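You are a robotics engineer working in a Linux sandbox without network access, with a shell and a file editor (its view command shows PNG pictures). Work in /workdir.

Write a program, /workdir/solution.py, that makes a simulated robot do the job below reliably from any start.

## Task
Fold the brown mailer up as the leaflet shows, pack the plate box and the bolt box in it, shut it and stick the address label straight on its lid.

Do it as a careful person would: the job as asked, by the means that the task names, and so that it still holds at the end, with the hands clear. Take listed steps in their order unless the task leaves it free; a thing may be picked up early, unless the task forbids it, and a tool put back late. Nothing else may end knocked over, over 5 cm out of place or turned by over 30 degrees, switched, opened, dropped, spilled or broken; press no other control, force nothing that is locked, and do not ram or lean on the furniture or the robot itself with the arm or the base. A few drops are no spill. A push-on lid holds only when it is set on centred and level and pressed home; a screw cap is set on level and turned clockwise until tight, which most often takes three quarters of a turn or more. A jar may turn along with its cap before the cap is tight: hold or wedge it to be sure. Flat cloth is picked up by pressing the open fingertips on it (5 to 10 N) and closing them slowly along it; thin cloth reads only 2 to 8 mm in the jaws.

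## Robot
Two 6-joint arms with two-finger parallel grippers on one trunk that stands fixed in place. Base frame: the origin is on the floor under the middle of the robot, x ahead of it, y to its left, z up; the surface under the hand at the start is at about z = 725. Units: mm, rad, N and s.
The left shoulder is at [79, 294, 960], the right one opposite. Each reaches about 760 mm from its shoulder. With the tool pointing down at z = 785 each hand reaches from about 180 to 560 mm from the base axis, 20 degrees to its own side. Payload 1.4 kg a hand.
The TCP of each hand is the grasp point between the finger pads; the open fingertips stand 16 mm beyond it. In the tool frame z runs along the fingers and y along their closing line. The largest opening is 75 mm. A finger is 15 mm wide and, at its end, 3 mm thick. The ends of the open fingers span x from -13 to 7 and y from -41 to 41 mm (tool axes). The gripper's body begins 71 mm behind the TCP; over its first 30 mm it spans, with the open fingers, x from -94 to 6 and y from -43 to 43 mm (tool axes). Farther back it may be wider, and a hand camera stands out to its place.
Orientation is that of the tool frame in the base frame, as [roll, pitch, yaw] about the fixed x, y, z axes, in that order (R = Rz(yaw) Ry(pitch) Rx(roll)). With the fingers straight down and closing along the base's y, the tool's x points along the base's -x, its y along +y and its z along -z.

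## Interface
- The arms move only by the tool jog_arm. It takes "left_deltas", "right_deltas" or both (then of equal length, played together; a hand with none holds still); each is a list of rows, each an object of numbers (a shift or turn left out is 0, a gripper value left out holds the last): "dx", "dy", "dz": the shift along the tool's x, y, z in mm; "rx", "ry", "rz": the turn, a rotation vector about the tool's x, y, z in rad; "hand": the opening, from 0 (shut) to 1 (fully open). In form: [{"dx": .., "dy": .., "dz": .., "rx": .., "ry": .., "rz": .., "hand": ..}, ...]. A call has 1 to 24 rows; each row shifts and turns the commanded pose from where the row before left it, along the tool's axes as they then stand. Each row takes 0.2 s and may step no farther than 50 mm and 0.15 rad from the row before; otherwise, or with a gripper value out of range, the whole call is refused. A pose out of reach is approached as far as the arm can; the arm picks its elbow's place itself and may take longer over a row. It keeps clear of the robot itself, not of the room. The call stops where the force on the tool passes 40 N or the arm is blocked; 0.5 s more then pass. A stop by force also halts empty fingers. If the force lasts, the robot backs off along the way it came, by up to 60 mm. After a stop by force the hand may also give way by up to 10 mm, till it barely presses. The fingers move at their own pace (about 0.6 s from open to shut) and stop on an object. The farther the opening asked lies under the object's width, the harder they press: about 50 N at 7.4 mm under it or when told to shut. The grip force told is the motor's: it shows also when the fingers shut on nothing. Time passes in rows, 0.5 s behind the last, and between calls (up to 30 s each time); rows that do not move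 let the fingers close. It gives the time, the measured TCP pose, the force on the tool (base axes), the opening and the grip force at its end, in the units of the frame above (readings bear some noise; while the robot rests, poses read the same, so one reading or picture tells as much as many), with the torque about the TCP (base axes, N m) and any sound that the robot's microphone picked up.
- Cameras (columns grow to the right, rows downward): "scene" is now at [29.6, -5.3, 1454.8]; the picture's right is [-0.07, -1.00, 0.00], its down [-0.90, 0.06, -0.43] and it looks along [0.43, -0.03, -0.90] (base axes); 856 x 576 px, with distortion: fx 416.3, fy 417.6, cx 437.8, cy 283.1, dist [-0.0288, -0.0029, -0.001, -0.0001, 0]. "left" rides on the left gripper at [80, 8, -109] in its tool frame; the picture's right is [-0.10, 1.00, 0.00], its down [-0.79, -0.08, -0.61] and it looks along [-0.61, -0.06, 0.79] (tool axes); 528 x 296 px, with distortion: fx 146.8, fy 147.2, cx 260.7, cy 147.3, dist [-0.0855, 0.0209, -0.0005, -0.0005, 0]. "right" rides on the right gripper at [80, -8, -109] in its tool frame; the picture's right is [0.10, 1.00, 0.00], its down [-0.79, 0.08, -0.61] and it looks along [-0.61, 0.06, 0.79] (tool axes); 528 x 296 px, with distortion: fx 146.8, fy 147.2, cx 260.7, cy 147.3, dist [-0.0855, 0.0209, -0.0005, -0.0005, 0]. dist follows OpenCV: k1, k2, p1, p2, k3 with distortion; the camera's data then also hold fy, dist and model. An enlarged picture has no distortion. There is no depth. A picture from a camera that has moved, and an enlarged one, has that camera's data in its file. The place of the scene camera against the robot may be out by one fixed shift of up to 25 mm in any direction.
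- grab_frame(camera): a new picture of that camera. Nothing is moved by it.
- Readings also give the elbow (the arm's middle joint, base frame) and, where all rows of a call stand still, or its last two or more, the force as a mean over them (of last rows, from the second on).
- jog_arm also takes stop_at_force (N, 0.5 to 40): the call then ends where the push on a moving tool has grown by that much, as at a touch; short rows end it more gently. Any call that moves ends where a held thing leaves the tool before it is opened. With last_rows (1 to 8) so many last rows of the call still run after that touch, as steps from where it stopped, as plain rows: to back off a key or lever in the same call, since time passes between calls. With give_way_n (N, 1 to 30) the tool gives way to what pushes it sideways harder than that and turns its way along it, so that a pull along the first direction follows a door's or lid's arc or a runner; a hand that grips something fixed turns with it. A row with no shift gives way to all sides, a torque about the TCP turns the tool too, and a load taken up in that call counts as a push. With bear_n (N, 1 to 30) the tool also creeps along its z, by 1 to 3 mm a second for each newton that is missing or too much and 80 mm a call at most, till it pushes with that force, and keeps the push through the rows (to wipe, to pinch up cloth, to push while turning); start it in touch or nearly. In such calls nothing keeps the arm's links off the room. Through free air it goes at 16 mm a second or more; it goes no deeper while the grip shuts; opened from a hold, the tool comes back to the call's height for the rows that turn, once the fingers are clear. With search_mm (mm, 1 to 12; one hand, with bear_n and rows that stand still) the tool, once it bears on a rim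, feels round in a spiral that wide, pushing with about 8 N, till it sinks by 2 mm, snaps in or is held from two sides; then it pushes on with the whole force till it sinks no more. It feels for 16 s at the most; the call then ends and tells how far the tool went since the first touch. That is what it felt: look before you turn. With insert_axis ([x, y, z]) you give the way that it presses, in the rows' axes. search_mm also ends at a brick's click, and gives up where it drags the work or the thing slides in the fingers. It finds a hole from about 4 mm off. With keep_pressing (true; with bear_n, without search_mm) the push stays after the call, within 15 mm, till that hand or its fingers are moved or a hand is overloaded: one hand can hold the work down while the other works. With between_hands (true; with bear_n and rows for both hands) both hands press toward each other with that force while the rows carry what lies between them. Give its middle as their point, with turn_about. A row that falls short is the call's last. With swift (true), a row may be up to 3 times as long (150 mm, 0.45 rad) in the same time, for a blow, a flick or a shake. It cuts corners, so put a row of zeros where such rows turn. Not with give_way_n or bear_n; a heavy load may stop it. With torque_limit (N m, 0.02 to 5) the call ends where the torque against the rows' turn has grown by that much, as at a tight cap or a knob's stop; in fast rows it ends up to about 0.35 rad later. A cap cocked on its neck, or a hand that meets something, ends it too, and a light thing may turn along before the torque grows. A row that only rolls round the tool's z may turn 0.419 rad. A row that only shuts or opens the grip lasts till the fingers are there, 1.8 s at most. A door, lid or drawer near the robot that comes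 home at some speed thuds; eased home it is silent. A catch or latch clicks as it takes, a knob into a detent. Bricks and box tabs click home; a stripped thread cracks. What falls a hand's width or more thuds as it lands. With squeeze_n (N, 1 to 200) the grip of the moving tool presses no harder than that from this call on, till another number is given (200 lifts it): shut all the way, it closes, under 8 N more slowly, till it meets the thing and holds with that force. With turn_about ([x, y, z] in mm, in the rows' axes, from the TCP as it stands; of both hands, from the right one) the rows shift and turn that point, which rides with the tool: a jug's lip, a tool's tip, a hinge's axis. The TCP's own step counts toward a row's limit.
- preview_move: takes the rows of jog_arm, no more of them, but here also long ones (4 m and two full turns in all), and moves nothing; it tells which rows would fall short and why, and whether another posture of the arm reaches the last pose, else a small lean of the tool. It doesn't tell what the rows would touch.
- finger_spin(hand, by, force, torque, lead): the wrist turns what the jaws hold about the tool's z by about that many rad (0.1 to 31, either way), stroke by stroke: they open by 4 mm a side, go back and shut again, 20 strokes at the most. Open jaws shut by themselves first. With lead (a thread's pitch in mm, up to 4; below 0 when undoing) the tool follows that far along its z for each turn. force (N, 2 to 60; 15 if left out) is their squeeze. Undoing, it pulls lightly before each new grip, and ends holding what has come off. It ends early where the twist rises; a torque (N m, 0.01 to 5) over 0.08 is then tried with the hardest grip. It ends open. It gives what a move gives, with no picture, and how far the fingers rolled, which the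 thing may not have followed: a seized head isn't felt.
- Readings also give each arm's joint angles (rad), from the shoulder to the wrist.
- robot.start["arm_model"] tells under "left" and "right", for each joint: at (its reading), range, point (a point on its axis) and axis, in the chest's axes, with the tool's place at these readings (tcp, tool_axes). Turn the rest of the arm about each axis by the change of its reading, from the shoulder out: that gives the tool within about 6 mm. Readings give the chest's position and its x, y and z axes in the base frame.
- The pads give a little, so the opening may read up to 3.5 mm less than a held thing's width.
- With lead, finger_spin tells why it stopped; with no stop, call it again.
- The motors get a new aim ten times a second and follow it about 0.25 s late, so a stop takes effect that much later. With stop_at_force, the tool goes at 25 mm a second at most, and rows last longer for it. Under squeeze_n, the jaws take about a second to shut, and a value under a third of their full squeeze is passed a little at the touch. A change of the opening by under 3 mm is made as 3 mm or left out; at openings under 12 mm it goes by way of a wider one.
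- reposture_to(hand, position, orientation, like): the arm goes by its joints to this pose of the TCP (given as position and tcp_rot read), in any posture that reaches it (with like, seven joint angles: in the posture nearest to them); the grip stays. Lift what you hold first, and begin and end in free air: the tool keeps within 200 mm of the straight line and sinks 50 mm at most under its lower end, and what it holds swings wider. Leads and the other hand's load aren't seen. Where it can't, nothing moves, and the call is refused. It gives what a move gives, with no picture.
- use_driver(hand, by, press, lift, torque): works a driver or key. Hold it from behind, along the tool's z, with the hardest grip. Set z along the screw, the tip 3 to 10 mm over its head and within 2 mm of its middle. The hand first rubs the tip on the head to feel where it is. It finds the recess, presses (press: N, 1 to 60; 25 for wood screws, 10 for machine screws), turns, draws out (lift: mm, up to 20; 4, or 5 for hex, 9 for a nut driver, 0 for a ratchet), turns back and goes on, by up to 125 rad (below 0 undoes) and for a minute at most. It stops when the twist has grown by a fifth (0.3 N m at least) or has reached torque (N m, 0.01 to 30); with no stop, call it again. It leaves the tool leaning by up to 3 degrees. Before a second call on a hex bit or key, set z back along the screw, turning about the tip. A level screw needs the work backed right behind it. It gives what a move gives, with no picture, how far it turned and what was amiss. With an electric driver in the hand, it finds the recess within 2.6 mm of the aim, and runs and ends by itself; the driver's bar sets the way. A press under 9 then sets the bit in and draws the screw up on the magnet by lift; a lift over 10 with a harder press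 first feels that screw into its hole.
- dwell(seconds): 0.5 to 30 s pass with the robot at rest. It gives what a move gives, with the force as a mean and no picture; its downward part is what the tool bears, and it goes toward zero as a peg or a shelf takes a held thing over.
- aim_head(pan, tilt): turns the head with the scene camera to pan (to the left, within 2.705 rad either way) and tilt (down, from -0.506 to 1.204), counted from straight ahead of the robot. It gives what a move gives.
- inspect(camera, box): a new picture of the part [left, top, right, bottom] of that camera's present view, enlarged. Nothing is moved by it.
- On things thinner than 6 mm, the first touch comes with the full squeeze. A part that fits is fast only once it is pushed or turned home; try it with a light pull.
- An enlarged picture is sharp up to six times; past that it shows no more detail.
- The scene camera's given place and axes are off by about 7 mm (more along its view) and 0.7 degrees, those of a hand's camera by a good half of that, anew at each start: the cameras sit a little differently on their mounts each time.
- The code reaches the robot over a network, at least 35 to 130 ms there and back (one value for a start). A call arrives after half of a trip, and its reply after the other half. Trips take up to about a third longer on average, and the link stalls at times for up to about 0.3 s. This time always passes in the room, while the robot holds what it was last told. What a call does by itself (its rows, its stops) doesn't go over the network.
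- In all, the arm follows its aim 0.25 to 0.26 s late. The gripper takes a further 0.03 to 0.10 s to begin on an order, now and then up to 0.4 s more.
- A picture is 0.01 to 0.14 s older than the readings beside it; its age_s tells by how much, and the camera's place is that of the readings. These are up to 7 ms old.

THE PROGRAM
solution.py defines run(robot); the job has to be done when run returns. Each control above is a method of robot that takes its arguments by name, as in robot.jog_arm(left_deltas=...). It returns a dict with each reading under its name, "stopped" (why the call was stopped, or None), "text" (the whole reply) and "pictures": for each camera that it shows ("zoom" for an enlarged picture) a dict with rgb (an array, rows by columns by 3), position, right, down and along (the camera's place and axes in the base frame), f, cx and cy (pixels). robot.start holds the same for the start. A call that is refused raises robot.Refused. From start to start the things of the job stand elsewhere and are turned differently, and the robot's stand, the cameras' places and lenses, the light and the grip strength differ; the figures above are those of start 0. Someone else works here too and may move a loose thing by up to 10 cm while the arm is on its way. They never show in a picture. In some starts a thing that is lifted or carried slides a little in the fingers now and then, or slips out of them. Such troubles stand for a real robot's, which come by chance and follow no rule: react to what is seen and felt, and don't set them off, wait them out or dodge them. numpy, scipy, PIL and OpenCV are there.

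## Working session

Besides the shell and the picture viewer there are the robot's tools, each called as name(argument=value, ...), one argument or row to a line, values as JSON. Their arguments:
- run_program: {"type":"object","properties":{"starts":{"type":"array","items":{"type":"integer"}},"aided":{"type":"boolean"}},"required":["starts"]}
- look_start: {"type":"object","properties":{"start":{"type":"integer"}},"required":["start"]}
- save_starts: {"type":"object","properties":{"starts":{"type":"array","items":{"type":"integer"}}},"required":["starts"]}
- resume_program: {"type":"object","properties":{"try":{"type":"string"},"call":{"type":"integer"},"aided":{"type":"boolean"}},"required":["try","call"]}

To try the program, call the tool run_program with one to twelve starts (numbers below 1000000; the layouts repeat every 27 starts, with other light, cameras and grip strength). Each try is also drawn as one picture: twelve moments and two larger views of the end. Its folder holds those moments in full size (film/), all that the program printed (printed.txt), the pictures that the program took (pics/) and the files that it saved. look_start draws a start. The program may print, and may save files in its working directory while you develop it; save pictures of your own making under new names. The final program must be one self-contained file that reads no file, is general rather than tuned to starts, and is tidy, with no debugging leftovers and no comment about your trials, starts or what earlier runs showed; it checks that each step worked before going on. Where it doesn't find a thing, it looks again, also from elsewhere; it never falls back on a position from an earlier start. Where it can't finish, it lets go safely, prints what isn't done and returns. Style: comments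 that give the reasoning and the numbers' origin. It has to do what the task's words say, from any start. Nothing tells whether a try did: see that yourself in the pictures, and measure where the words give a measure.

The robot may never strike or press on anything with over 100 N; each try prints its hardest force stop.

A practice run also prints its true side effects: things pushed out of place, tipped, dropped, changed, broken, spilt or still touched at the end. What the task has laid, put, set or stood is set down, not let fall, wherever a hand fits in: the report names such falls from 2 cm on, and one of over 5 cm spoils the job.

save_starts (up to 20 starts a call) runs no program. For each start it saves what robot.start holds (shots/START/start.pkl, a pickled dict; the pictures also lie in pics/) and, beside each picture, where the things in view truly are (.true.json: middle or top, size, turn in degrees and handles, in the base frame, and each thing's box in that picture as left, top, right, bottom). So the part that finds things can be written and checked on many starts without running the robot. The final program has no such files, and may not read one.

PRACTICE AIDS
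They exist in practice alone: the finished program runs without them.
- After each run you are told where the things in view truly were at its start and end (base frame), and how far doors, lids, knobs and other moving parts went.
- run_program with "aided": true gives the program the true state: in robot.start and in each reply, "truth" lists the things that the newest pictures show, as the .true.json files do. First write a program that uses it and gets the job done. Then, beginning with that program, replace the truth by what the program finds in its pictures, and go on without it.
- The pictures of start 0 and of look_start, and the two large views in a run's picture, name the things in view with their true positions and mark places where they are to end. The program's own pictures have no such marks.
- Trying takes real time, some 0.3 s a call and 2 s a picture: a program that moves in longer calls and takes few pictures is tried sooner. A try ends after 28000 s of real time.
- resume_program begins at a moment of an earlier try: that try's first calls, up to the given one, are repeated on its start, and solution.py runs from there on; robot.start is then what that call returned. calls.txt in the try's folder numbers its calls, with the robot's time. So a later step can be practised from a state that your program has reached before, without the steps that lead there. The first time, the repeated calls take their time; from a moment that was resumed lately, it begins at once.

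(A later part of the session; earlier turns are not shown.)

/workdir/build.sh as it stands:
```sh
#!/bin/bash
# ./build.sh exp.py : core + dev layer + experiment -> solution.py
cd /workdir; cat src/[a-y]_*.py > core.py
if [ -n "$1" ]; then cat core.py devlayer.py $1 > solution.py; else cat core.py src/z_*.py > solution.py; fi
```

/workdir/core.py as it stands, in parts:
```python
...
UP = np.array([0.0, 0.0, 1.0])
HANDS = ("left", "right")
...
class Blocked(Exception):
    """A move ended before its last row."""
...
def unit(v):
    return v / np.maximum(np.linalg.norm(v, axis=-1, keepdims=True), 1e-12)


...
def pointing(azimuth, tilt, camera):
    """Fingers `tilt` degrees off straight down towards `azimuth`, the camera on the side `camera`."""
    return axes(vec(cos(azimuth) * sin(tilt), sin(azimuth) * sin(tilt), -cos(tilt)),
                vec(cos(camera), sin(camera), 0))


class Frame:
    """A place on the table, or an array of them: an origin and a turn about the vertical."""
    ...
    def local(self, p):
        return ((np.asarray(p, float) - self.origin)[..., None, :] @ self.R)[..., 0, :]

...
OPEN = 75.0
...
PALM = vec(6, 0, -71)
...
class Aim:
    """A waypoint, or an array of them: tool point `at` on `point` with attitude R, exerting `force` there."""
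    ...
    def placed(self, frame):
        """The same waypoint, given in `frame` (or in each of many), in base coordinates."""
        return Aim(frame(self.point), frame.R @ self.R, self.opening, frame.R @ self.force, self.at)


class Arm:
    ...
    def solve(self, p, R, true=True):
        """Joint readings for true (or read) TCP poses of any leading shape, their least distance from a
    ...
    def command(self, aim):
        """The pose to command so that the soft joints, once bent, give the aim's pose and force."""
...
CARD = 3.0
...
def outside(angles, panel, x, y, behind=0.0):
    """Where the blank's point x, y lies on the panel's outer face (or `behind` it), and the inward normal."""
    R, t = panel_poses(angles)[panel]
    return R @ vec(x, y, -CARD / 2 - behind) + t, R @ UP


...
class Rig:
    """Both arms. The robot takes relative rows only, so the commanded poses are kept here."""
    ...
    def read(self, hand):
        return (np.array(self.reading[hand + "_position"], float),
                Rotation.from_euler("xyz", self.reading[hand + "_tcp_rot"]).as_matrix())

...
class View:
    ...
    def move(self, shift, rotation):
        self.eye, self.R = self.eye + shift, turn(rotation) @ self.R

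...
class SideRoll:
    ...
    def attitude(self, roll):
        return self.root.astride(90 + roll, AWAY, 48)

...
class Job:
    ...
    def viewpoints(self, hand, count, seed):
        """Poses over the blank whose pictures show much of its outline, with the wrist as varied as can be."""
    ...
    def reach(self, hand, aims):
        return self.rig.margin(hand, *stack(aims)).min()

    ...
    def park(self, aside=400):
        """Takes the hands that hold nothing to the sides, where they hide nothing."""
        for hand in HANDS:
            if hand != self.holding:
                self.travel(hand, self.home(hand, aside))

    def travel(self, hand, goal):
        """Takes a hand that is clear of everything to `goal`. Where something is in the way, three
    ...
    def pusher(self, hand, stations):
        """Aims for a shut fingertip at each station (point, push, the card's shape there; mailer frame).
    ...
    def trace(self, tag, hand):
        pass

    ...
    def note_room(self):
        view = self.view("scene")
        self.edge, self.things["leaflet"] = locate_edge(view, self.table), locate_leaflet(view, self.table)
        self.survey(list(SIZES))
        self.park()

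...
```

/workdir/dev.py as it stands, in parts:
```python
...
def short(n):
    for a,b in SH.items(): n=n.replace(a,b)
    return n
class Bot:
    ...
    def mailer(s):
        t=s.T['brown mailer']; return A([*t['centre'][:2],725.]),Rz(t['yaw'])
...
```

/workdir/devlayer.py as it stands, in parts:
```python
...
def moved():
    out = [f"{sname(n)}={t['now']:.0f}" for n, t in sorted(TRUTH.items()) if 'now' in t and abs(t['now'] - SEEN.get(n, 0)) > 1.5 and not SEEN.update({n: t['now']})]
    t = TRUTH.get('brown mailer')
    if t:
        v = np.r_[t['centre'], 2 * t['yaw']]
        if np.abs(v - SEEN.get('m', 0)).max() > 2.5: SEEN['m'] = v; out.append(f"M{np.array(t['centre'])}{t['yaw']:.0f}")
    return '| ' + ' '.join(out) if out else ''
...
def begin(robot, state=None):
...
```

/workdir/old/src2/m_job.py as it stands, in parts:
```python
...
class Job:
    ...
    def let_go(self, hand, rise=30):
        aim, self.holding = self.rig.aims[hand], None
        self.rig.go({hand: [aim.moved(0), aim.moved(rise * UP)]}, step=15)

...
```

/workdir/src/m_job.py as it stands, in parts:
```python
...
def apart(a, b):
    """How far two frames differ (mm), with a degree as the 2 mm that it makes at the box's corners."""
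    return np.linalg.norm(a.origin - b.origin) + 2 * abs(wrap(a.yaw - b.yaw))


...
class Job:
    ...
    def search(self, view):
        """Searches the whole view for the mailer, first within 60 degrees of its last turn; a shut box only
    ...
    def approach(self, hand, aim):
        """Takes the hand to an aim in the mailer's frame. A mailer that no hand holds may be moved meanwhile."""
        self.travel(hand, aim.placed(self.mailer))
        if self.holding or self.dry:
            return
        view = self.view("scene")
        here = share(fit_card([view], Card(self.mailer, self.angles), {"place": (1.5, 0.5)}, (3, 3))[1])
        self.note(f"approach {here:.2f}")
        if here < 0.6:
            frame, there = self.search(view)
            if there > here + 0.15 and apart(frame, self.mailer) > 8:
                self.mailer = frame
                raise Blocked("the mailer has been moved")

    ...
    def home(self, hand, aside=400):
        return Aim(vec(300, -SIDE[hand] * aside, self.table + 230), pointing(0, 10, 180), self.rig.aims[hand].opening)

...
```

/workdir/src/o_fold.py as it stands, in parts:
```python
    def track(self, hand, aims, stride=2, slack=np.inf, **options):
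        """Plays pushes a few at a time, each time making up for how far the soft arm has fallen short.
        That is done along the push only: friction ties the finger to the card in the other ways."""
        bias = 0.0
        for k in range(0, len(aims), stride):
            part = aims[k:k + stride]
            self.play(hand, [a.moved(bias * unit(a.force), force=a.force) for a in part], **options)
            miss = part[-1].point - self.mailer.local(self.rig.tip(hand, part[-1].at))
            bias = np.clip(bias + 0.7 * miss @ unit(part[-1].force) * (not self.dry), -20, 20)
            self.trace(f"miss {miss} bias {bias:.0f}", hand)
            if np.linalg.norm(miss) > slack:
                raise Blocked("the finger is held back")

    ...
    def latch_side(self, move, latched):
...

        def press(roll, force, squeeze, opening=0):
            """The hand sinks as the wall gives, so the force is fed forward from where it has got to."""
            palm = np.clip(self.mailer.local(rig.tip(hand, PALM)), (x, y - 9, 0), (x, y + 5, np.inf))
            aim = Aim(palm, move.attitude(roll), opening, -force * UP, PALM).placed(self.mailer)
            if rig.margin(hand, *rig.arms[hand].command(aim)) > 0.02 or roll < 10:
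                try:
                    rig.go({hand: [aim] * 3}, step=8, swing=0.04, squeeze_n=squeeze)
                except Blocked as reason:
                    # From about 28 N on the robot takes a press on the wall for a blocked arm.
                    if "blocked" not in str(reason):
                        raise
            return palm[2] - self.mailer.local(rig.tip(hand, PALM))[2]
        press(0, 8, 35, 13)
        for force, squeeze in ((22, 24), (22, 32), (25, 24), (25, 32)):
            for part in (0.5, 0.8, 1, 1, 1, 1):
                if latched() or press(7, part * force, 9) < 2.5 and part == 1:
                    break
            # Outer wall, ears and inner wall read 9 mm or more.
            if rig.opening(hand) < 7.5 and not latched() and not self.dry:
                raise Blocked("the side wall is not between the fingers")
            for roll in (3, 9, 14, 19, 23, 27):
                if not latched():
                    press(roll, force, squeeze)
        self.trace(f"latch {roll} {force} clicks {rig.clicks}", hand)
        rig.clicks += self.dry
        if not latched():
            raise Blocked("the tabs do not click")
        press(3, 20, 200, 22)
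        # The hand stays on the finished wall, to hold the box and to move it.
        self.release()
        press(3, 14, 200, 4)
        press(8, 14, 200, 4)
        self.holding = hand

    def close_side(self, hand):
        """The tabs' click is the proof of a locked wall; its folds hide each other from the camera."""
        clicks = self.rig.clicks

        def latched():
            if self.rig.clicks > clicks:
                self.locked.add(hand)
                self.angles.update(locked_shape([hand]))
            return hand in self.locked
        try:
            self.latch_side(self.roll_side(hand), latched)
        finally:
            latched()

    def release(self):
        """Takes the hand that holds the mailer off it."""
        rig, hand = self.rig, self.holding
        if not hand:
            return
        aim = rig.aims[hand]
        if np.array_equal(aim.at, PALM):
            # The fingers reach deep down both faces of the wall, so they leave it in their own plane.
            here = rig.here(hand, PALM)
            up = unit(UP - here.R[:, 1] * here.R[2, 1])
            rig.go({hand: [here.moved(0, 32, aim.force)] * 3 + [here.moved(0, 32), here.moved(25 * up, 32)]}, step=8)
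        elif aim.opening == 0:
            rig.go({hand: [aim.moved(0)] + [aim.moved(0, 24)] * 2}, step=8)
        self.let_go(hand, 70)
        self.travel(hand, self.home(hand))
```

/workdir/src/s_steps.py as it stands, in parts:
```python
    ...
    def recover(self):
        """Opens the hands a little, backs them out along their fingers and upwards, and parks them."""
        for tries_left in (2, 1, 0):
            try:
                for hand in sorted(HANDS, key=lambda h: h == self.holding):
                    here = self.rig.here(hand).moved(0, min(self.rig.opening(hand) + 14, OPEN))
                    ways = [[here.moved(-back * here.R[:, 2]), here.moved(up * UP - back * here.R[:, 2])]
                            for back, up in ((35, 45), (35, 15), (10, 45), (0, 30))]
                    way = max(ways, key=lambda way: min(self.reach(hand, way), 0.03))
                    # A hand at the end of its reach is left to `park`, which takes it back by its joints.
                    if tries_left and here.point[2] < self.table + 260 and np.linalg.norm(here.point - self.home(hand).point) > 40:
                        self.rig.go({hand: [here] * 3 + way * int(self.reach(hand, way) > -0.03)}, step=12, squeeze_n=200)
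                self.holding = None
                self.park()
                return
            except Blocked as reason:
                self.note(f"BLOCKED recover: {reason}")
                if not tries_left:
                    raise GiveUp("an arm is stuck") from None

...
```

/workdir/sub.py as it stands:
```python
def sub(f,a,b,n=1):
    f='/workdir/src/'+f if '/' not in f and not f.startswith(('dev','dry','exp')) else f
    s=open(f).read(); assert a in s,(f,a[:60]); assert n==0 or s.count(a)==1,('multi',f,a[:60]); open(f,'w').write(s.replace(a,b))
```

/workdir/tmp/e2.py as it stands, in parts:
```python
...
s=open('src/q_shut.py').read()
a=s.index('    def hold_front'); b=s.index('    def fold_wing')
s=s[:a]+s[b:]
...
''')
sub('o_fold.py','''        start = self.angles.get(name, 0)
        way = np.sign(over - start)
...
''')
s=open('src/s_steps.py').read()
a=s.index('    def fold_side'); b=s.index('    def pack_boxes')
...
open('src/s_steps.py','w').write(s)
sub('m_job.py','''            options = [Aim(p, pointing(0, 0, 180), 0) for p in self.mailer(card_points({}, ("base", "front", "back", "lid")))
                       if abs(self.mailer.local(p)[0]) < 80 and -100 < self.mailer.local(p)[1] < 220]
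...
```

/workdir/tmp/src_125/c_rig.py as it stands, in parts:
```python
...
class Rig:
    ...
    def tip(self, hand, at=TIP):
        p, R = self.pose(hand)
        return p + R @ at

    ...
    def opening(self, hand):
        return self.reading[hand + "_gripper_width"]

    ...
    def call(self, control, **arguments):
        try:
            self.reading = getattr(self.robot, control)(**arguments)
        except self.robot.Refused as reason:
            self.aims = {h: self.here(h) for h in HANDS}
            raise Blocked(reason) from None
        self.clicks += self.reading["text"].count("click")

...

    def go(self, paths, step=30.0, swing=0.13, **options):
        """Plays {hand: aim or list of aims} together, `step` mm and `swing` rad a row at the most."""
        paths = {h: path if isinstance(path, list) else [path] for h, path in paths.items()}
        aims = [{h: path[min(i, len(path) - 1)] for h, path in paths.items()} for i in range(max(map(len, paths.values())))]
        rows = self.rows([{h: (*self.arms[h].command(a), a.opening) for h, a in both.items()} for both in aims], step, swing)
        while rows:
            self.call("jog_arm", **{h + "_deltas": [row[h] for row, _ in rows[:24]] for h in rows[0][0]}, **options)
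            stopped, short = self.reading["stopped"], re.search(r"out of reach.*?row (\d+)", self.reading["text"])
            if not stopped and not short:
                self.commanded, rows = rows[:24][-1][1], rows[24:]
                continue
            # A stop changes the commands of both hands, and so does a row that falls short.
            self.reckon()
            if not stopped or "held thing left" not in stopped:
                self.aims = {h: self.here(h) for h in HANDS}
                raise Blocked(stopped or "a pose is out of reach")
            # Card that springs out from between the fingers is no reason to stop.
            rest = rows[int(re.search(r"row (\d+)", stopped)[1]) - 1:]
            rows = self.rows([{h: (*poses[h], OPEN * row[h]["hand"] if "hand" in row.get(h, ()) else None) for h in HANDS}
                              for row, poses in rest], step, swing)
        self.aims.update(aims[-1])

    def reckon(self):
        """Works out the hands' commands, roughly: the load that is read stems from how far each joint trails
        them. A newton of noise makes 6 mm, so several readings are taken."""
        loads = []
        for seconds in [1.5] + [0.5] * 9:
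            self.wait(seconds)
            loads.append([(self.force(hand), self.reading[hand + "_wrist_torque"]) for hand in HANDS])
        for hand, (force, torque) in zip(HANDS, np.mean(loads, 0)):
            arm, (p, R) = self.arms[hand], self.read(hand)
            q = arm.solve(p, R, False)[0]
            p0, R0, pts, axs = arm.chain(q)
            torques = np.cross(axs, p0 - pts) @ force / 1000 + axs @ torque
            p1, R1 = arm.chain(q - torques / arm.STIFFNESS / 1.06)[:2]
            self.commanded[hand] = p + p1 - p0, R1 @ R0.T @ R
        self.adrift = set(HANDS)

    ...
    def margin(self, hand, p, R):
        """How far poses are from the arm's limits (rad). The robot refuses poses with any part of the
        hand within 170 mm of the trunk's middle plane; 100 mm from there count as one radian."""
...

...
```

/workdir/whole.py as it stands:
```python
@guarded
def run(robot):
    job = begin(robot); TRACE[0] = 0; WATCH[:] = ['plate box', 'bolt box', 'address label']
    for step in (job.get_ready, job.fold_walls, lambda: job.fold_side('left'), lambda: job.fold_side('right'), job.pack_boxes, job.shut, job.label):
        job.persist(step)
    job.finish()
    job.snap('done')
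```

```bash
cd /workdir && grep -E "out of reach|travel .* lack [1-9]" runs/126_start13/verbose.txt runs/126_start21/verbose.txt | cut -c1-220 | head; grep -h "out of reach, appr" runs/1[012]*/log.txt | sed -E 's/^[0-9]+s //; s/out of reach, approached as far as the arm can://' | cut -c1-170 | sed -E 's/[0-9.]+/N/g' | sort | uniq -c | sort -rn | head; sed -n '/^111s/,/^131s/p' runs/126_start13/verbose.txt | cut -c1-200; cat dry.py | head -60
```

```text
runs/126_start13/verbose.txt:117s right hand out of reach, approached as far as the arm can: row 19 (row 19: the arm can't take that pose from this posture; short by 27.0 mm and 0.052 rad)
runs/126_start13/verbose.txt: BLOCKED step: a pose is out of reach
runs/126_start13/verbose.txt:243s right hand out of reach, approached as far as the arm can: row 19 (row 19: the arm can't take that pose from this posture; short by 27.0 mm and 0.052 rad)
runs/126_start13/verbose.txt: BLOCKED step: a pose is out of reach
runs/126_start13/verbose.txt:369s right hand out of reach, approached as far as the arm can: row 19 (row 19: the arm can't take that pose from this posture; short by 26.0 mm and 0.052 rad)
runs/126_start13/verbose.txt: BLOCKED step: a pose is out of reach
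runs/126_start13/verbose.txt:CRASH GiveUp('a pose is out of reach') run:2891 persist:2552
runs/126_start21/verbose.txt:110s right hand out of reach, approached as far as the arm can: row 19 (row 19: the arm can't take that pose from this posture; short by 5.0 mm and 0.035 rad)
runs/126_start21/verbose.txt: BLOCKED step: a pose is out of reach
     98 right hand  row N (row N: joint N at its end (N is at the shoulder); short by N mm and N rad)
      8 right hand  row N (row N: the arm would meet the robot's body; short by N mm and N rad)
      8 right hand  row N (row N: the arm can't take that pose from this posture; short by N mm and N rad)
      5 left hand  row N (row N: the arm would meet the robot's body; short by N mm and N rad)
      1 right hand  row N (row N: the arm is stretched; short by N mm and N rad)
      1 left hand  row N (row N: the arm is stretched; short by N mm and N rad)
111s travel:1521 r e[2 1 -4] F[-2 2 -1] w0/42 
 travel right attempt 4 lack 0 need 20
117s right hand out of reach, approached as far as the arm can: row 19 (row 19: the arm can't take that pose from this posture; short by 27.0 mm and 0.052 rad)
 BLOCKED step: a pose is out of reach
131s recover:2497 r e[-2 2 -3] F[0 -1 0] w14/0 
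import sys,glob,runpy,os,time
sys.path.insert(0,'/workdir')
from dev import *
class Fake:
    class Refused(Exception): pass
    def __init__(s,n):
        s.start=pickle.load(open(f'/workdir/shots/{n}/start.pkl','rb'))
        T={t['name']:t for f in glob.glob(f'/workdir/shots/{n}/pics/*.true.json') for t in json.load(open(f))['things']}
        s.start['truth']=list(T.values()); s.r=dict(s.start); s.r.pop('truth')
        s.c={h:pose(s.r,h) for h in('left','right')}; s.n=0; s.r['text']=''; s.rows=0
    def set(s,c,w):
        s.c=dict(c)
        for h in w: s.r[h+'_gripper_width']=w[h]
    def jog_arm(s,**kw):
        s.n+=1
        for h in s.c:
            for i,w in enumerate(kw.get(h+'_deltas',[])):
                p,R=s.c[h]; d=A([w.get(a,0) for a in('dx','dy','dz')]); v=A([w.get(a,0) for a in('rx','ry','rz')])
                assert np.linalg.norm(d)<=50 and np.linalg.norm(v)<=.15
                s.c[h]=p+R@d,R@rot(v); s.r['time_s']+=.2
                if 'hand' in w: s.r[h+'_gripper_width']=75*w['hand']
            p=s.c[h][0].copy(); s.r[h+'_position']=list(p); s.r[h+'_tcp_rot']=list(Ro.from_matrix(s.c[h][1]).as_euler('xyz'))
        s.r['time_s']+=.6
        s.sq=kw.get('squeeze_n',getattr(s,'sq',0))
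        if s.sq==20: s.r['left_gripper_width']=47
        return dict(s.r)
    def grab_frame(s,camera): return dict(pictures=s.start['pictures'])
    def inspect(s,camera,box): return dict(s.r,pictures={'zoom':s.start['pictures'][camera]})
    def dwell(s,seconds): s.r['time_s']+=seconds; return dict(s.r)
    def reposture_to(s,**k): return dict(s.r)
    def aim_head(s,**k): return dict(s.r)
D='/workdir/tmp/dry'+sys.argv[1]; os.makedirs(D,exist_ok=True); os.chdir(D); os.system('rm -f *'); os.environ['DRY']='1'
f=Fake(int(sys.argv[1])); t=time.time()
try: runpy.run_path(os.environ.get('SOL','/workdir/solution.py'))['run'](f); print('dry ok',f.n,'calls',round(f.r['time_s']),'s; cpu',round(time.time()-t,1))
finally:
    import re
    pat=sys.argv[2] if len(sys.argv)>2 else 'WARN|holder|attempt [0-9][0-9]'; near={}
    for l in open('log.txt'):
        if not re.search(pat,l): continue
        m=re.match(r'NEAR (\w+):(\d+) (\w+) (.*?) (-?\d+) \[',l)
        if m: k=(m[1],m[3],m[4]); near[k]=min(near.get(k,(99,0)),(int(m[5]),int(m[2])))
        else: print(l.rstrip()[:170])
    for k,v in near.items(): print('NEAR',*k,*v)
```

```bash
cd /workdir && ./build.sh whole.py >/dev/null; cat > tmp/c13.py <<'E'
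import sys, os, glob, re, pickle
sys.path.insert(0, '/workdir'); os.environ['DRY'] = '1'
src = open('/workdir/dry.py').read().split("D='/workdir/tmp/dry'")[0]
G = {}; exec(src, G)
os.makedirs('/workdir/tmp/why', exist_ok=True); os.chdir('/workdir/tmp/why')
core = ''.join(open(f).read() for f in sorted(glob.glob('/workdir/src/[a-y]_*.py'))) + open('/workdir/devlayer.py').read()
exec(compile(core, 'core', 'exec'))
job = begin(G['Fake'](13)); job.park(); job.mailer = Frame((491, 259, 725), -89); job.note_room()
hand = 'right'; rig = job.rig
for aim in job.viewpoints(hand, 8, 1): job.travel(hand, aim)
spots = [(x, 0) for x in range(-200, 201, 25)] + [(x, y) for x in (-70, 0, 70) for y in range(-90, 271, 30)]
spot = max((Aim(job.mailer(x, y, CARD), pointing(0, 0, 180), 0) for x, y in spots), key=lambda a: min(job.reach(hand, [a]), (a.point[0] - job.edge) / 100))
_r = Rig.rows
def rows(s, *a):
    out = _r(s, *a)
    for i, (row, poses) in enumerate(out):
        q, m, _ = s.arms[hand].solve(*poses[hand]); print(i + 1, poses[hand][0], np.degrees(q), f'{m:.2f}')
    return out
Rig.rows = rows
job.travel(hand, spot.moved(25 * UP))
E
python3 tmp/c13.py | tail -32
```

```text
1 [387. 139. 850.] [39. 54. 70. 38. 55. 99.] 0.33
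2 [396. 135. 840.] [39. 57. 65. 42. 58. 93.] 0.43
3 [403. 130. 829.] [39. 60. 60. 46. 61. 88.] 0.53
4 [410. 123. 819.] [39. 63. 55. 50. 64. 82.] 0.56
5 [417. 115. 810.] [38. 66. 50. 54. 68. 76.] 0.39
6 [422. 105. 801.] [38. 68. 45. 58. 71. 71.] 0.24
7 [428.  94. 792.] [38. 71. 39. 62. 74. 65.] 0.12
8 [432.  81. 785.] [38. 74. 34. 66. 77. 59.] 0.01
9 [436.  68. 778.] [38. 77. 29. 69. 80. 54.] -0.07
10 [439.  53. 772.] [37. 80. 24. 73. 84. 48.] -0.13
11 [442.  37. 767.] [37. 82. 19. 77. 87. 42.] -0.17
12 [469.  48. 768.] [37. 85. 14. 81. 88. 40.] -0.95
13 [495.  59. 769.] [37. 85. 14. 81. 90. 37.] -1.78
```

```bash
cd /workdir && sed -n 200,319p src/d_see.py; grep -h "approach" runs/126*/verbose.txt runs/125*/verbose.txt runs/117*/verbose.txt | awk '{printf "%.1f\n", $2}' | sort | uniq -c | tr '\n' ';'; grep -h -B1 -A2 "approach 0.[0-5]" runs/126*/verbose.txt runs/117*/verbose.txt | grep -E "approach|search|BLOCKED" | tr '\n' ' ' | sed 's/ approach/\napproach/g' | cut -c1-150 | head -60
```

```text
            noise = np.hypot(0.5, np.linalg.norm(slope, axis=1))
            rows.append((row / noise[:, None])[height > 1])
            errors.append((offset / noise)[height > 1])
            found.append((height > 1) & (np.abs(offset) < 1.5 * noise))
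        rows, errors, step = np.vstack(rows), np.concatenate(errors), np.zeros(len(prior))
        for scale in np.linspace(max(reach / 2, 1), max(reach / 6, 0.8), 4):
            # Neighbouring points err together, so four of them count as one.
            weight = 0.25 / (1 + ((errors - rows @ step) / scale) ** 2) ** 2
            normal = (rows.T * weight) @ rows + np.diag(prior ** -2.0)
            step = np.linalg.solve(normal, (rows.T * weight) @ errors - moved / prior ** 2)
        moved += step
        frame = Frame(card.frame.origin + vec(*step[:2], 0), card.frame.yaw + step[2])
        card = Card(frame, {n: card.angles.get(n, 0.0) + d for n, d in zip(CREASES, step[3:])})
        for view, part in zip(views, step[own:].reshape(-1, 6)):
            view.move(part[:3], np.radians(part[3:]))
    return card, np.concatenate(found), np.linalg.inv(normal)


def share(found):
    """The share of an outline that was found; a short one counts for less."""
    return found.sum() / (len(found) + 10)


def likeliest(view, card, shapes):
    """The card in that of the `shapes` (angles of the same creases) which explains the view best."""
    best, carried = (-np.inf,), CARRIES[:, [NAMES.index(name) for name in shapes[0]]].any(1)
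    slack = {name: 8 if name in shapes[0] else 4 for name in np.array(NAMES)[carried]}
    for shape in [{}] + shapes:
        fitted, found, _ = fit_card([view], Card(card.frame, {**card.angles, **shape}), slack, (24, 14, 8, 4, 4))
        # A chance edge lies at about 0.4 of all places; the shape that was expected wins a draw.
        best = max(best, ((found - 0.5).sum() + 2 * (not shape), fitted), key=lambda b: b[0])
    return best[1]


class Map:
    """A view redrawn as if from straight above, for things at height z; rows run along x, columns along y."""

    LOW, HIGH = vec(140, -700), vec(900, 800)

    def __init__(self, view, z, cell):
        self.cell, self.z = cell, z
        x, y = np.meshgrid(*[np.arange(a, b, cell) for a, b in zip(self.LOW, self.HIGH)], indexing="ij")
        self.points = np.stack([x, y, 0 * x + z], -1)
        pixels = view.project(self.points)
        self.rgb, self.warm = view.sample(view.rgb, pixels), view.sample(view.warm, pixels)
        self.seen = view.shows(self.points.reshape(-1, 3)).reshape(x.shape)
        # Most of this part before the robot is bare table, which gives the camera's colour cast.
        self.middle = self.seen & (x > 320) & (x < 680) & (np.abs(y) < 550)


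def locate_card(view, angles, z, yaws):
    """Searches the whole table for the card in the given shape, by its brown outline."""
    chart = Map(view, z + CARD, 4)
    warm = chart.warm - np.percentile(chart.warm[chart.middle], 35)
    brown = (np.clip(warm / 0.03 - 2, -1, 1) * chart.seen * (warm < 0.25)).astype(np.float32)
    best, half = (-np.inf,), 100
    for yaw in yaws:
        points = Frame(vec(400, 0, z), yaw)(card_points(angles))
        shadow = view.on_level(view.project(points), z + CARD)[:, :2] - (400, 0)
        mask = np.zeros((2 * half + 1,) * 2, np.uint8)
        mask[tuple(np.clip(np.round(shadow / chart.cell).astype(int) + half, 0, 2 * half).T)] = 1
        mask = cv2.morphologyEx(mask, cv2.MORPH_CLOSE, np.ones((6, 6)))
        kernel = 2.0 * mask - cv2.dilate(mask, np.ones((13, 13)))
        score = cv2.filter2D(brown, -1, kernel.astype(np.float32), borderType=cv2.BORDER_CONSTANT) / np.abs(kernel).sum()
        cell = np.unravel_index(score.argmax(), score.shape)
        if score[cell] > best[0]:
            best = score[cell], Frame(chart.points[cell] - CARD * UP, yaw)
    return best[1]


class Calibration:
    """Finds the errors of both arms' readings from hand pictures of the flat blank. The blank's own place
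    is part of the answer, so that hands and scene camera end up in one frame."""

    def __init__(self, rig, frame):
        self.rig, self.first, self.shots = rig, frame, []
        self.slack = np.r_[Arm.SLACK, Arm.SLACK, 15, 15, 1]
        self.found = np.zeros(len(self.slack))

    def frame(self, found=None):
        x, y, yaw = (self.found if found is None else found)[-3:]
        return Frame(self.first.origin + vec(x, y, 0), self.first.yaw + yaw)

    def errors(self, hand, found):
        return found[:-3].reshape(2, -1)[HANDS.index(hand)]

    def add_view(self, hand, view, covariance):
        """Adds a hand picture whose pose has been fitted to the blank."""
        read, eye, R = self.rig.read(hand), self.frame().local(view.eye), self.frame().R.T @ view.R
        # Play in the joints adds about half a millimetre and a fifth of a degree to the picture's own doubt.
        white = np.linalg.inv(np.linalg.cholesky(covariance + np.diag(np.repeat((0.5, 0.2), 3) ** 2)))

        def miss(found):
            (Q, t), frame = self.rig.camera_error(hand, read, self.errors(hand, found)), self.frame(found)
            return white @ np.r_[frame(eye) - Q @ view.told[0] - t, np.degrees(rotvec(frame.R @ R @ (Q @ view.told[1]).T))]
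        return self.add(miss)

    def add_touch(self, hand):
        """Adds that the hand's fingertips now stand on the blank."""
        read = self.rig.read(hand)

        def miss(found):
            p, R = self.rig.arms[hand].true(*read, self.errors(hand, found))
            return vec(((p + R @ TIP)[2] - self.first.origin[2] - CARD) / 0.5)
        return self.add(miss)

    def add(self, miss):
        """Takes in a function that gives a measurement's misses in standard deviations."""
        here = miss(self.found)
        self.shots.append((miss, np.array([miss(self.found + 0.01 * d) - here for d in np.diag(self.slack)]).T / 0.01))
        slopes = np.vstack([slope for _, slope in self.shots])
        for scale in (50, 10, 6, 6):
            misses = [miss(self.found) for miss, _ in self.shots]
            weight = np.concatenate([0 * m + 1 / (1 + m @ m / scale ** 2) for m in misses])
            step = np.linalg.solve((slopes.T * weight) @ slopes + np.eye(len(self.slack)),
                                   (slopes.T * weight) @ np.concatenate(misses) + self.found / self.slack)
            self.found = self.found - step * self.slack
        for hand in HANDS:
            self.rig.arms[hand].errors = self.errors(hand, self.found)
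        return np.array([np.linalg.norm(m) for m in misses])
    103 0.0;      5 0.1;      1 0.2;      7 0.3;      9 0.4;      7 0.5;     14 0.6;     86 0.7;    248 0.8;    453 0.9;      1 1.0;
approach 0.19  search 0.33 [348 84 725] -51  search 0.09 [370 129 725] 99 
approach 0.41  search 0.80 [432 142 725] 272 
approach 0.41  search 0.78 [407 110 725] -88 
approach 0.32  search 0.74 [421 138 725] -93 
approach 0.52  search 0.38 [428 186 725] -94  search 0.38 [427 186 725] -94 
approach 0.57  search 0.23 [419 181 725] -61  search 0.17 [398 222 725] -146 
approach 0.49  search 0.24 [414 176 725] -81  search 0.08 [586 212 725] 109 
approach 0.35  search 0.73 [476 4 725] -95 
approach 0.45  search 0.41 [408 -82 725] -103 
approach 0.35  search 0.66 [409 131 725] -85 
approach 0.56  search 0.34 [405 70 725] -72 
approach 0.09  search 0.05 [364 -60 725] 321 
approach 0.09  search 0.05 [367 -59 725] 321 
approach 0.08  search 0.05 [364 -60 725] 321 
approach 0.09  search 0.06 [366 -59 725] 321 
approach 0.49  search 0.55 [332 -62 725] 230 
approach 0.43  search 0.71 [446 6 725] 270 
```

```bash
cd /workdir && cp -r src tmp/src_126 && cat > tmp/e1.py <<'E'
from sub import sub
import re
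s = open('src/c_rig.py').read()
a, b = s.index('    def go(self, paths'), s.index('    def reckon(self)')
new = '''    def send(self, goals, step, swing, batch=24, **options):
        """Plays `goals`. If it is stopped, it gives the reason and the goals (for both hands) that are left."""
        rows = self.rows(goals, step, swing)
        for first in range(0, len(rows), batch):
            part = rows[first:first + batch]
            self.call("jog_arm", **{h + "_deltas": [row[h] for row, _ in part] for h in part[0][0]}, **options)
            reason = self.reading["stopped"] or "".join(re.findall(r"\\w+ hand out of reach.*?row \\d+", self.reading["text"])[:1])
            if reason:
                # A stop changes the commands of both hands, and so does a row that falls short.
                self.reckon()
                return reason, [{h: (*poses[h], OPEN * row[h]["hand"] if "hand" in row.get(h, ()) else None) for h in HANDS}
                                for row, poses in rows[first + int(re.search(r"row (\\d+)", reason)[1]) - 1:]]
            self.commanded = part[-1][1]
        return None, []

    def go(self, paths, step=30.0, swing=0.13, **options):
        """Plays {hand: aim or list of aims} together, `step` mm and `swing` rad a row at the most."""
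        paths = {h: path if isinstance(path, list) else [path] for h, path in paths.items()}
        aims = [{h: path[min(i, len(path) - 1)] for h, path in paths.items()} for i in range(max(map(len, paths.values())))]
        goals, left = [{h: (*self.arms[h].command(a), a.opening) for h, a in both.items()} for both in aims], np.inf
        while True:
            reason, goals = self.send(goals, step, swing, **options)
            if not reason:
                return self.aims.update(aims[-1])
            # A pressing finger that slips on the card can jolt the force reading past its limit, and card may spring
            # out from between the fingers. Neither is a reason to give up, unless the move gets no farther.
            hand = re.search(r"(left|right) hand", reason)[1]
            pressing = any(a.force.any() for a in [self.aims[hand], *paths.get(hand, ())])
            go_on = len(goals) < left - 1 and ("held thing" in reason or pressing and "reach" not in reason)
            # A stop takes the load off both arms; the one that held the card down gets it back first.
            for h in HANDS:
                if self.aims[h].force[2] < -10 and (go_on or h != hand):
                    self.send([{h: (*goals[0][h][:2], None)}], 10, swing)
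            if not go_on:
                self.aims = {h: self.here(h) for h in HANDS}
                raise Blocked(reason)
            step, left = min(step, 12), len(goals)

'''
open('src/c_rig.py', 'w').write(s[:a] + new + s[b:])

# slack: only lagging counts
sub('o_fold.py', '''            bias = np.clip(bias + 0.7 * miss @ unit(part[-1].force) * (not self.dry), -20, 20)
            self.trace(f"miss {miss} bias {bias:.0f}", hand)
            if np.linalg.norm(miss) > slack:''', '''            way = unit(part[-1].force)
            bias = np.clip(bias + 0.7 * miss @ way * (not self.dry), -20, 20)
            self.trace(f"miss {miss} bias {bias:.0f}", hand)
            if np.linalg.norm(miss - min(miss @ way, 0) * way) > slack:''')

s = open('src/o_fold.py').read()
a, b = s.index('        def press(roll, force'), s.index('    def close_side')
new = '''        def press(roll, force, squeeze, opening=0):
            """The hand sinks as the wall gives, so the force is fed forward from where it has got to.
            In calls of over three rows the robot takes a hand that presses and does not move for blocked."""
            palm = np.clip(self.mailer.local(rig.tip(hand, PALM)), (x, y - 9, 0), (x, y + 5, np.inf))
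            aim = Aim(palm, move.attitude(roll), opening, -force * UP, PALM).placed(self.mailer)
            if rig.margin(hand, *rig.arms[hand].command(aim)) > 0.02 or roll < 10:
                rig.go({hand: [aim] * 2}, step=8, swing=0.04, batch=3, squeeze_n=squeeze)
            return palm[2] - self.mailer.local(rig.tip(hand, PALM))[2]
        press(0, 8, 35, 13)
        for force, squeeze in ((22, 24), (23, 32), (25, 24), (25, 32), (27, 32)):
            for part in (0.5, 0.8, 1, 1, 1, 1):
                if latched() or press(7, part * force, 9) < 2.5 and part == 1:
                    break
            # Outer wall, ears and inner wall read 9 mm or more.
            if rig.opening(hand) < 7.5 and not latched() and not self.dry:
                raise Blocked("the side wall is not between the fingers")
            for roll in (3, 9, 14, 19, 23, 27):
                if not latched():
                    press(roll, force, squeeze)
        self.trace(f"latch {roll} {force} clicks {rig.clicks}", hand)
        rig.clicks += self.dry
        if not latched():
            raise Blocked("the tabs do not click")
        # The tabs click as they enter, and a straight press drives them home. The load comes off
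        # before the jaws open, or the hand would drop onto the wall.
        last, wide = rig.aims[hand], max(rig.opening(hand) + 4, 22)
        rig.go({hand: [last.moved(0, force=-4 * UP)] + [last.moved(0, wide, -4 * UP)] * 2}, step=12, batch=3)
        for force in (6, 16, 24):
            press(3, force, 200, 22)
        # The hand stays on the finished wall, to hold the box and to move it.
        self.release()
        press(3, 14, 200, 4)
        press(8, 14, 200, 4)
        self.holding = hand

'''
s = s[:a] + new + s[b:]
a = s.index('        aim = rig.aims[hand]\n        if np.array_equal(aim.at, PALM)')
s = s[:a] + '''        aim = rig.aims[hand]
        if np.array_equal(aim.at, PALM):
            # The fingers reach deep down both faces of the wall, so they leave it in their own plane.
            rig.go({hand: aim.moved(0, force=-4 * UP)}, step=12, batch=3)
            here = rig.here(hand, PALM).moved(0, 44)
            up = unit(UP - here.R[:, 1] * here.R[2, 1])
            rig.go({hand: [here.moved(0, force=-4 * UP)] * 3 + [here, here.moved(25 * up)]}, step=8)
        elif rig.opening(hand) < 20:
            rig.go({hand: [aim.moved(0)] + [aim.moved(0, 26)] * 2}, step=8)
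        self.let_go(hand, 70)
        self.travel(hand, self.home(hand))
'''
open('src/o_fold.py', 'w').write(s)

sub('s_steps.py', '''                    here = self.rig.here(hand).moved(0, min(self.rig.opening(hand) + 14, OPEN))
''', '''                    unloaded = self.rig.here(hand)
                    here = unloaded.moved(0, min(self.rig.opening(hand) + 14, OPEN))
''')
sub('s_steps.py', '''{hand: [here] * 3 + way * int(''', '''{hand: [unloaded] + [here] * 3 + way * int(''')

sub('m_job.py', '''            if there > here + 0.15 and apart(frame, self.mailer) > 8:
                self.mailer = frame
                raise Blocked("the mailer has been moved")''', '''            moved = there > here + 0.1 and apart(frame, self.mailer) > 8
            self.mailer = frame if moved else self.mailer
            if moved or here < 0.3:
                raise Blocked("the mailer is not where it was")''')
E
PYTHONPATH=. python3 tmp/e1.py; cat src/r_label.py
```

```text
    # ------------------------------------------------------------ labelling

    def label_grips(self):
        """The right hand's best grips on the label where it lies."""
        feeder, options = Frame(self.blocks["label"].centre, self.blocks["label"].yaw), []
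        tree = cKDTree(np.vstack([cloud for name, cloud in self.things.items() if name != "label"]))
        # Leaning farther towards their slanted edge, the fingers would stand on the lid before the label lies.
        for corner, lean, flip in itertools.product((1, -1), range(-15, 46, 15), (0, 180)):
            lean = -lean if flip else lean
            grip = LabelGrip(corner, lean, flip)
            aims = [a.placed(feeder) for a in (*grip.hooking(), *grip.peeling())]
            room = min(100 * self.reach("right", aims), self.clearance("right", aims, tree).min() + 16)
            # A corner from which the label would not peel comes last.
            options.append((min(room, 15) - 0.05 * abs(lean - 20 * corner) - 6 * self.tried.count(corner), grip))
        options.sort(key=lambda option: -option[0])
        self.note("label grips", *[f"{s:.0f}:{g.corner}/{g.lean}/{g.flip}" for s, g in options[:6]])
        return [grip for score, grip in options if score > options[0][0] - 5]

    def take_label(self, grip):
        rig, hand, block = self.rig, "right", self.blocks["label"]
        feeder = Frame(block.centre, block.yaw)
        hover, *hook = grip.hooking()
        self.travel(hand, hover.placed(feeder))
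        mend = rig.settle(hand, hover.placed(feeder))
        view = self.view(hand)
        seen, matched, whole = fit_block(view, "label", block, (8, 8, 2, 0, 0, 4))
        self.note(f"hover {(seen.centre - block.centre) * 10} {seen.yaw - block.yaw:.1f} share {matched:.2f} {whole:.2f}")
        self.seen_block(view, seen)
        if matched < 0.7:
            raise Blocked("the label has been moved")
        feeder = Frame(seen.centre, seen.yaw)
        self.tried.append(grip.corner)
        rig.go({hand: [mend(a.placed(feeder)) for a in hook]}, step=5)
        self.trace("hooked", hand)
        rig.go({hand: [mend(grip.pinching(PEEL, w).placed(feeder)) for w in np.r_[np.linspace(hover.opening, 0, 8), 0, 0]]}, squeeze_n=200)
        self.trace("pinched", hand)
        for aim in grip.peeling():
            rig.go({hand: mend(aim.placed(feeder))}, step=4)
            # A label that holds on keeps the soft arm back.
            self.note(f"peel lag {feeder.local(rig.tip(hand, aim.at)) - aim.point}")
            if np.linalg.norm(rig.tip(hand, aim.at) - feeder(aim.point)) > 22:
                rig.go({hand: [mend(grip.pinching(PEEL, w).placed(feeder)) for w in (0, 20, 20)]}, step=6)
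                raise Blocked("the label does not peel")
        self.trace("peeled", hand)
        del self.things["label"]

    def dab(self, points, force, meanwhile=lambda: None):
        """Presses on each of the points (mailer frame) with a shut fingertip of the left hand. It draws
        towards the front as it does so: a push the other way lets the tuck jump out."""
        rig, tree, push = self.rig, self.obstacles(card=False), self.mailer.R @ vec(0, -2.5, -force)

        def room(aims):
            # The robot keeps the commanded poses apart, too.
            pressed = Aim(*rig.arms["left"].command(aims[0].moved(0, force=push)), 0, at=np.zeros(3))
            aims = [aim.moved(up * UP) for aim in aims for up in (0, 50)] + [pressed]
            return min(100 * self.reach("left", aims), 30, self.clearance("left", aims, tree).min() + 10) - 30 * aims[0].R[2, 2]
        aims = max(([Aim(p, R, 0, at=fingertip(R, UP, -2)).placed(self.mailer) for p in points] for R in ATTITUDES if R[2, 2] < -0.85), key=room)
        self.note(f"dab room {room(aims):.0f} {aims[0].R[:, 2] * 10}")
        self.approach("left", aims[0].moved(35 * UP).placed(self.mailer.inverse()))
        mend = rig.settle("left", aims[0].moved(15 * UP))
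        for aim in map(mend, aims):
            rig.go({"left": [aim.moved(12 * UP), aim, aim.moved(0, force=-6 * UP)] + [aim.moved(0, force=push)] * 3}, step=10)
            meanwhile()
            self.let_go("left", 12)
        self.let_go("left", 25)

    def overlook(self, block):
        """Puts the left hand's camera over the block's face, so tilted that it sees that just past the fingers."""
        rig, slants = self.rig, block.R[:, 2] @ ATTITUDES
        aims = [Aim(block(x, 15, 190), R, 0, at=rig.mounts["left"]) for x in (0, -25)
                for R in ATTITUDES[(np.abs(slants[:, :2] - (0.2, 0)) < (0.06, 0.2)).all(1) & (slants[:, 2] < 0)]]
        room = np.minimum(self.clearance("left", aims, self.obstacles()), 100 * rig.margin("left", *stack(aims)))
        self.note(f"overlook {len(aims)} room {room.max():.0f}")
        self.travel("left", aims[room.argmax()])

    def lay_label(self, grip):
        rig, hand, held, hover = self.rig, "right", grip.held(), grip.laying()[0]
        # A label cannot be put back, so the hand follows a box that is moved meanwhile.
        for _ in range(3):
            with contextlib.suppress(Blocked):
                self.carry(hand, held, hover.moved(LABEL_SPOT + 15 * UP))
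                break
            self.review(place=(10, 4))
        spot = Frame(self.mailer(LABEL_SPOT), self.mailer.yaw)
        mend = rig.settle(hand, hover.placed(spot))
        # The label sticks at the first touch, so it is set straight in the air, by its far part. It sags
        # there, which looks like a turn unless it is seen along the way that it will unbend.
        strip = Block(spot(0, 22, 30), spot.R @ turn(vec(-np.radians(SLOPE) / 2, 0, 0)), SIZES["label"] - vec(0, 44, 0))
        self.overlook(strip)
        for _ in range(4):
            rig.wait(0.5)
            view = self.view("left")
            found = fit_card([view], Card(self.mailer, self.angles), {"camera": (4, 1)}, (10, 8, 5, 4, 3))[1]
            seen, _, whole = fit_block(view, "label on card", strip, (15, 15, 12, 15, 5, 8), (24, 20, 12, 8, 5, 3, 2, 2))
            shift, spin = (seen(0, -22, 0) - strip(0, -22, 0)) * (1 - UP), np.degrees(seen.R[:, 0] @ strip.R[:, 1])
            self.note(f"rests {shift @ spot.R * 10} {spin:.1f} z {seen.centre[2] - spot.origin[2]:.0f} share {whole:.2f} card {share(found):.2f}")
            self.seen_block(view, seen)
            self.trace("rests", hand)
            if whole < 0.25 and not self.sight(["label"]) and not self.contains(self.blocks["label"]):
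                raise Blocked("the label is not in the hand")
            if whole < 0.25 or abs(spin) < 1.2 and np.linalg.norm(shift) < 8:
                break
            spot = Frame(spot.origin - shift, spot.yaw - spin)
            mend = rig.settle(hand, hover.placed(spot))
        aims = [mend(aim.placed(spot)) for aim in grip.laying() + [grip.pinching(SLOPE, 20)]]
        rig.go({hand: aims[1:5]}, step=4)
        self.trace("laid", hand)

        def withdraw():
            self.trace("pinned", hand)
            rig.go({hand: [aims[-1]] * 3})
            self.trace("open", hand)
            rig.go({hand: [aims[-1].moved(a.point - aims[4].point) for a in aims[5:-1]]}, step=5)
            self.trace("away", hand)
        # The glue holds on to the finger too, so the other hand pins the label to the lid meanwhile.
        self.dab([LABEL_SPOT + vec(10 * grip.corner, 18, 0)], 11, withdraw)

    def stick_label(self):
        self.survey(["label"])
        grips = self.label_grips()
        grip = grips[self.arrange(*[grip.work for grip in grips])]
        self.note("grip", grip.corner, grip.lean, grip.flip)
        self.take_label(grip)
        self.lay_label(grip)

    def labelled(self):
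        self.survey(["label"])
        return self.contains(self.blocks["label"])
```

```bash
cd /workdir && ls runs/126_start4/*.pkl | grep -v look | xargs -n1 basename | tr '\n' ' '; cat > tmp/nud.py <<'E'
job.rig.go = lambda *a, **k: None
notes = []
Job.note = lambda s, *t: notes.append(' '.join(map(str, t)))
job.holding = 'right'
job.angles['back'] = 66
out = []
for spot in (('left wing', -128, 195), ('left wing', -110, 200), ('left wing', -108, 160), ('lid', -85, 200), ('lid', -85, 150), ('back', -92, 112)):
    notes.clear()
    def station(angle, behind, force):
        shape = {**job.angles, 'back': angle}
        point, normal = outside(shape, *spot, behind)
        return point, force * normal, shape
    job.pusher('left', [station(66, 18, 1e-3)] + [station(a, 0, 1) for a in np.linspace(71, 96, 4)])
    out.append(notes[0].split()[2] + ':' + notes[0].split()[-1])
print(job.mailer.origin[:2], round(float(job.mailer.yaw)), *out)
E
for s in 3 4 5 6 7 12 18 21 23 25; do python3 why.py runs/126_start$s/back_wall_has_sunk.pkl 'exec(open("/workdir/tmp/nud.py").read())' 2>&1 | tail -1; done; grep -h -A14 "back wall has sunk$" runs/126_start{4,5,7,12,18,21,23,25}/verbose.txt | grep -E "^[0-9]+s (track|push_flap)" | sed -E 's/ r e.*w6[12]\/0//' | grep '|' | cut -c1-110 | head -24
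```

```text
back_wall_has_sunk.pkl back_wall_stand.pkl bolt_box_packed.pkl front_wall_has_sunk.pkl front_wall_stand.pkl label_on_the_lid.pkl label_pressed_on.pkl left_back_ear_folded_i.pkl left_front_ear_folded_.pkl left_side_come_off_the.pkl left_side_roll.pkl left_side_wall_locked.pkl left_wing_folded_in.pkl lid_shut.pkl plate_box_packed.pkl right_back_ear_folded_.pkl right_front_ear_folded.pkl right_side_come_off_th.pkl right_side_roll.pkl right_side_wall_locked.pkl right_wing_folded_in.pkl tuck_folded.pkl [394. -76.] 264 4:0/65/-76 40:0/65/-76 30:0/65/-76 192:0/65/-86 206:0/52/-84 267:0/39/-82
[476.  68.] 292 4:-14/65/-55 8:-14/65/-90 6:-14/65/-90 44:-14/65/-90 56:-14/65/-90 51:-14/65/-100
[431.  62.] -79 117:0/65/-76 378:-28/26/-28 247:-16/52/-87 587:-16/52/-87 438:-14/65/-100 163:-14/65/-100
[446.  33.] -84 4:0/65/-76 58:0/65/-86 123:-28/26/-50 316:0/52/-84 217:-16/52/-87 161:-16/52/-87
[472.  74.] -87 172:0/65/-41 540:0/26/-43 331:0/65/-76 inf:0/0/0 1007:0/65/-76 1350:0/65/-86
[432.   3.] -93 313:0/65/-41 524:0/65/-76 482:0/65/-76 1031:0/52/-84 705:0/65/-86 283:0/65/-86
[481.  57.] 273 inf:0/0/0 inf:0/0/0 656:0/65/-63 inf:0/0/0 1771:0/65/-76 1570:0/65/-94
[424.  78.] -86 40:0/65/-63 190:0/52/-96 199:0/65/-86 618:0/52/-84 538:0/65/-86 258:0/65/-86
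[430.  54.] -79 73:-16/52/-47 203:-20/39/-86 114:-14/65/-100 348:-16/52/-100 388:-14/65/-100 168:-14/65/-100
[426. 129.] -92 inf:0/0/0 inf:0/0/0 inf:0/0/0 inf:0/0/0 inf:0/0/0 inf:0/0/0
1585s track:1814 l e[-4 2 -5] F[1 -0 0] w0/41 | Lwing=14
1589s push_flap:1970 l e[-1 2 -3] F[-0 1 0] w0/41 | back=80 Lwing=6
1134s track:1814 l e[-2 4 -4] F[-2 3 -0] w0/44 | back=77 Lwing=14 lid=-1 Router=2 M[424 61 730]-71
1138s push_flap:1970 l e[2 -2 -6] F[1 -0 0] w0/43 | Lwing=1 Router=0 M[424 61 727]-71
1023s track:1814 l e[-0 -1 -4] F[1 1 0] w0/46 | back=83 Lwing=20
1024s track:1814 l e[-1 2 -3] F[-2 4 -0] w0/46 | Lwing=37
1029s push_flap:1970 l e[1 -2 -4] F[-2 1 -0] w0/46 | back=78 Lwing=11
890s track:1814 l e[1 1 -5] F[0 1 -0] w0/42 | back=82 Lwing=18
891s track:1814 l e[-1 4 -3] F[-2 5 -1] w0/41 | Lwing=37
896s push_flap:1970 l e[3 -1 -7] F[1 -2 1] w0/41 | back=78 Lwing=11
1280s track:1814 l e[-0 4 -1] F[-2 4 -0] w0/41 | back=82 Lwing=34
1285s push_flap:1970 l e[1 0 -6] F[1 -1 -1] w0/41 | back=78 Lwing=8
1023s track:1814 l e[-2 3 -4] F[-2 4 -0] w0/46 | back=83 Lwing=38
1027s push_flap:1970 l e[3 -3 -5] F[-0 -0 -1] w0/46 | back=78 Lwing=12
961s track:1814 l e[-3 6 -5] F[-1 1 0] w0/44 | back=79 Lwing=32 Router=2 M[430 54 730]-78
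965s push_flap:1970 l e[0 -2 -4] F[-1 -2 -1] w0/44 | Lwing=15 lid=-1 Router=-0 M[429 54 727]-78
1221s track:1814 l e[-2 12 2] F[-1 5 1] w0/39 | back=82 Lwing=16
1223s track:1814 l e[-2 20 6] F[-1 4 1] w0/39 | Lwing=38
1227s push_flap:1970 l e[-0 -3 2] F[0 -0 1] w0/39 | back=79 Lwing=18
```

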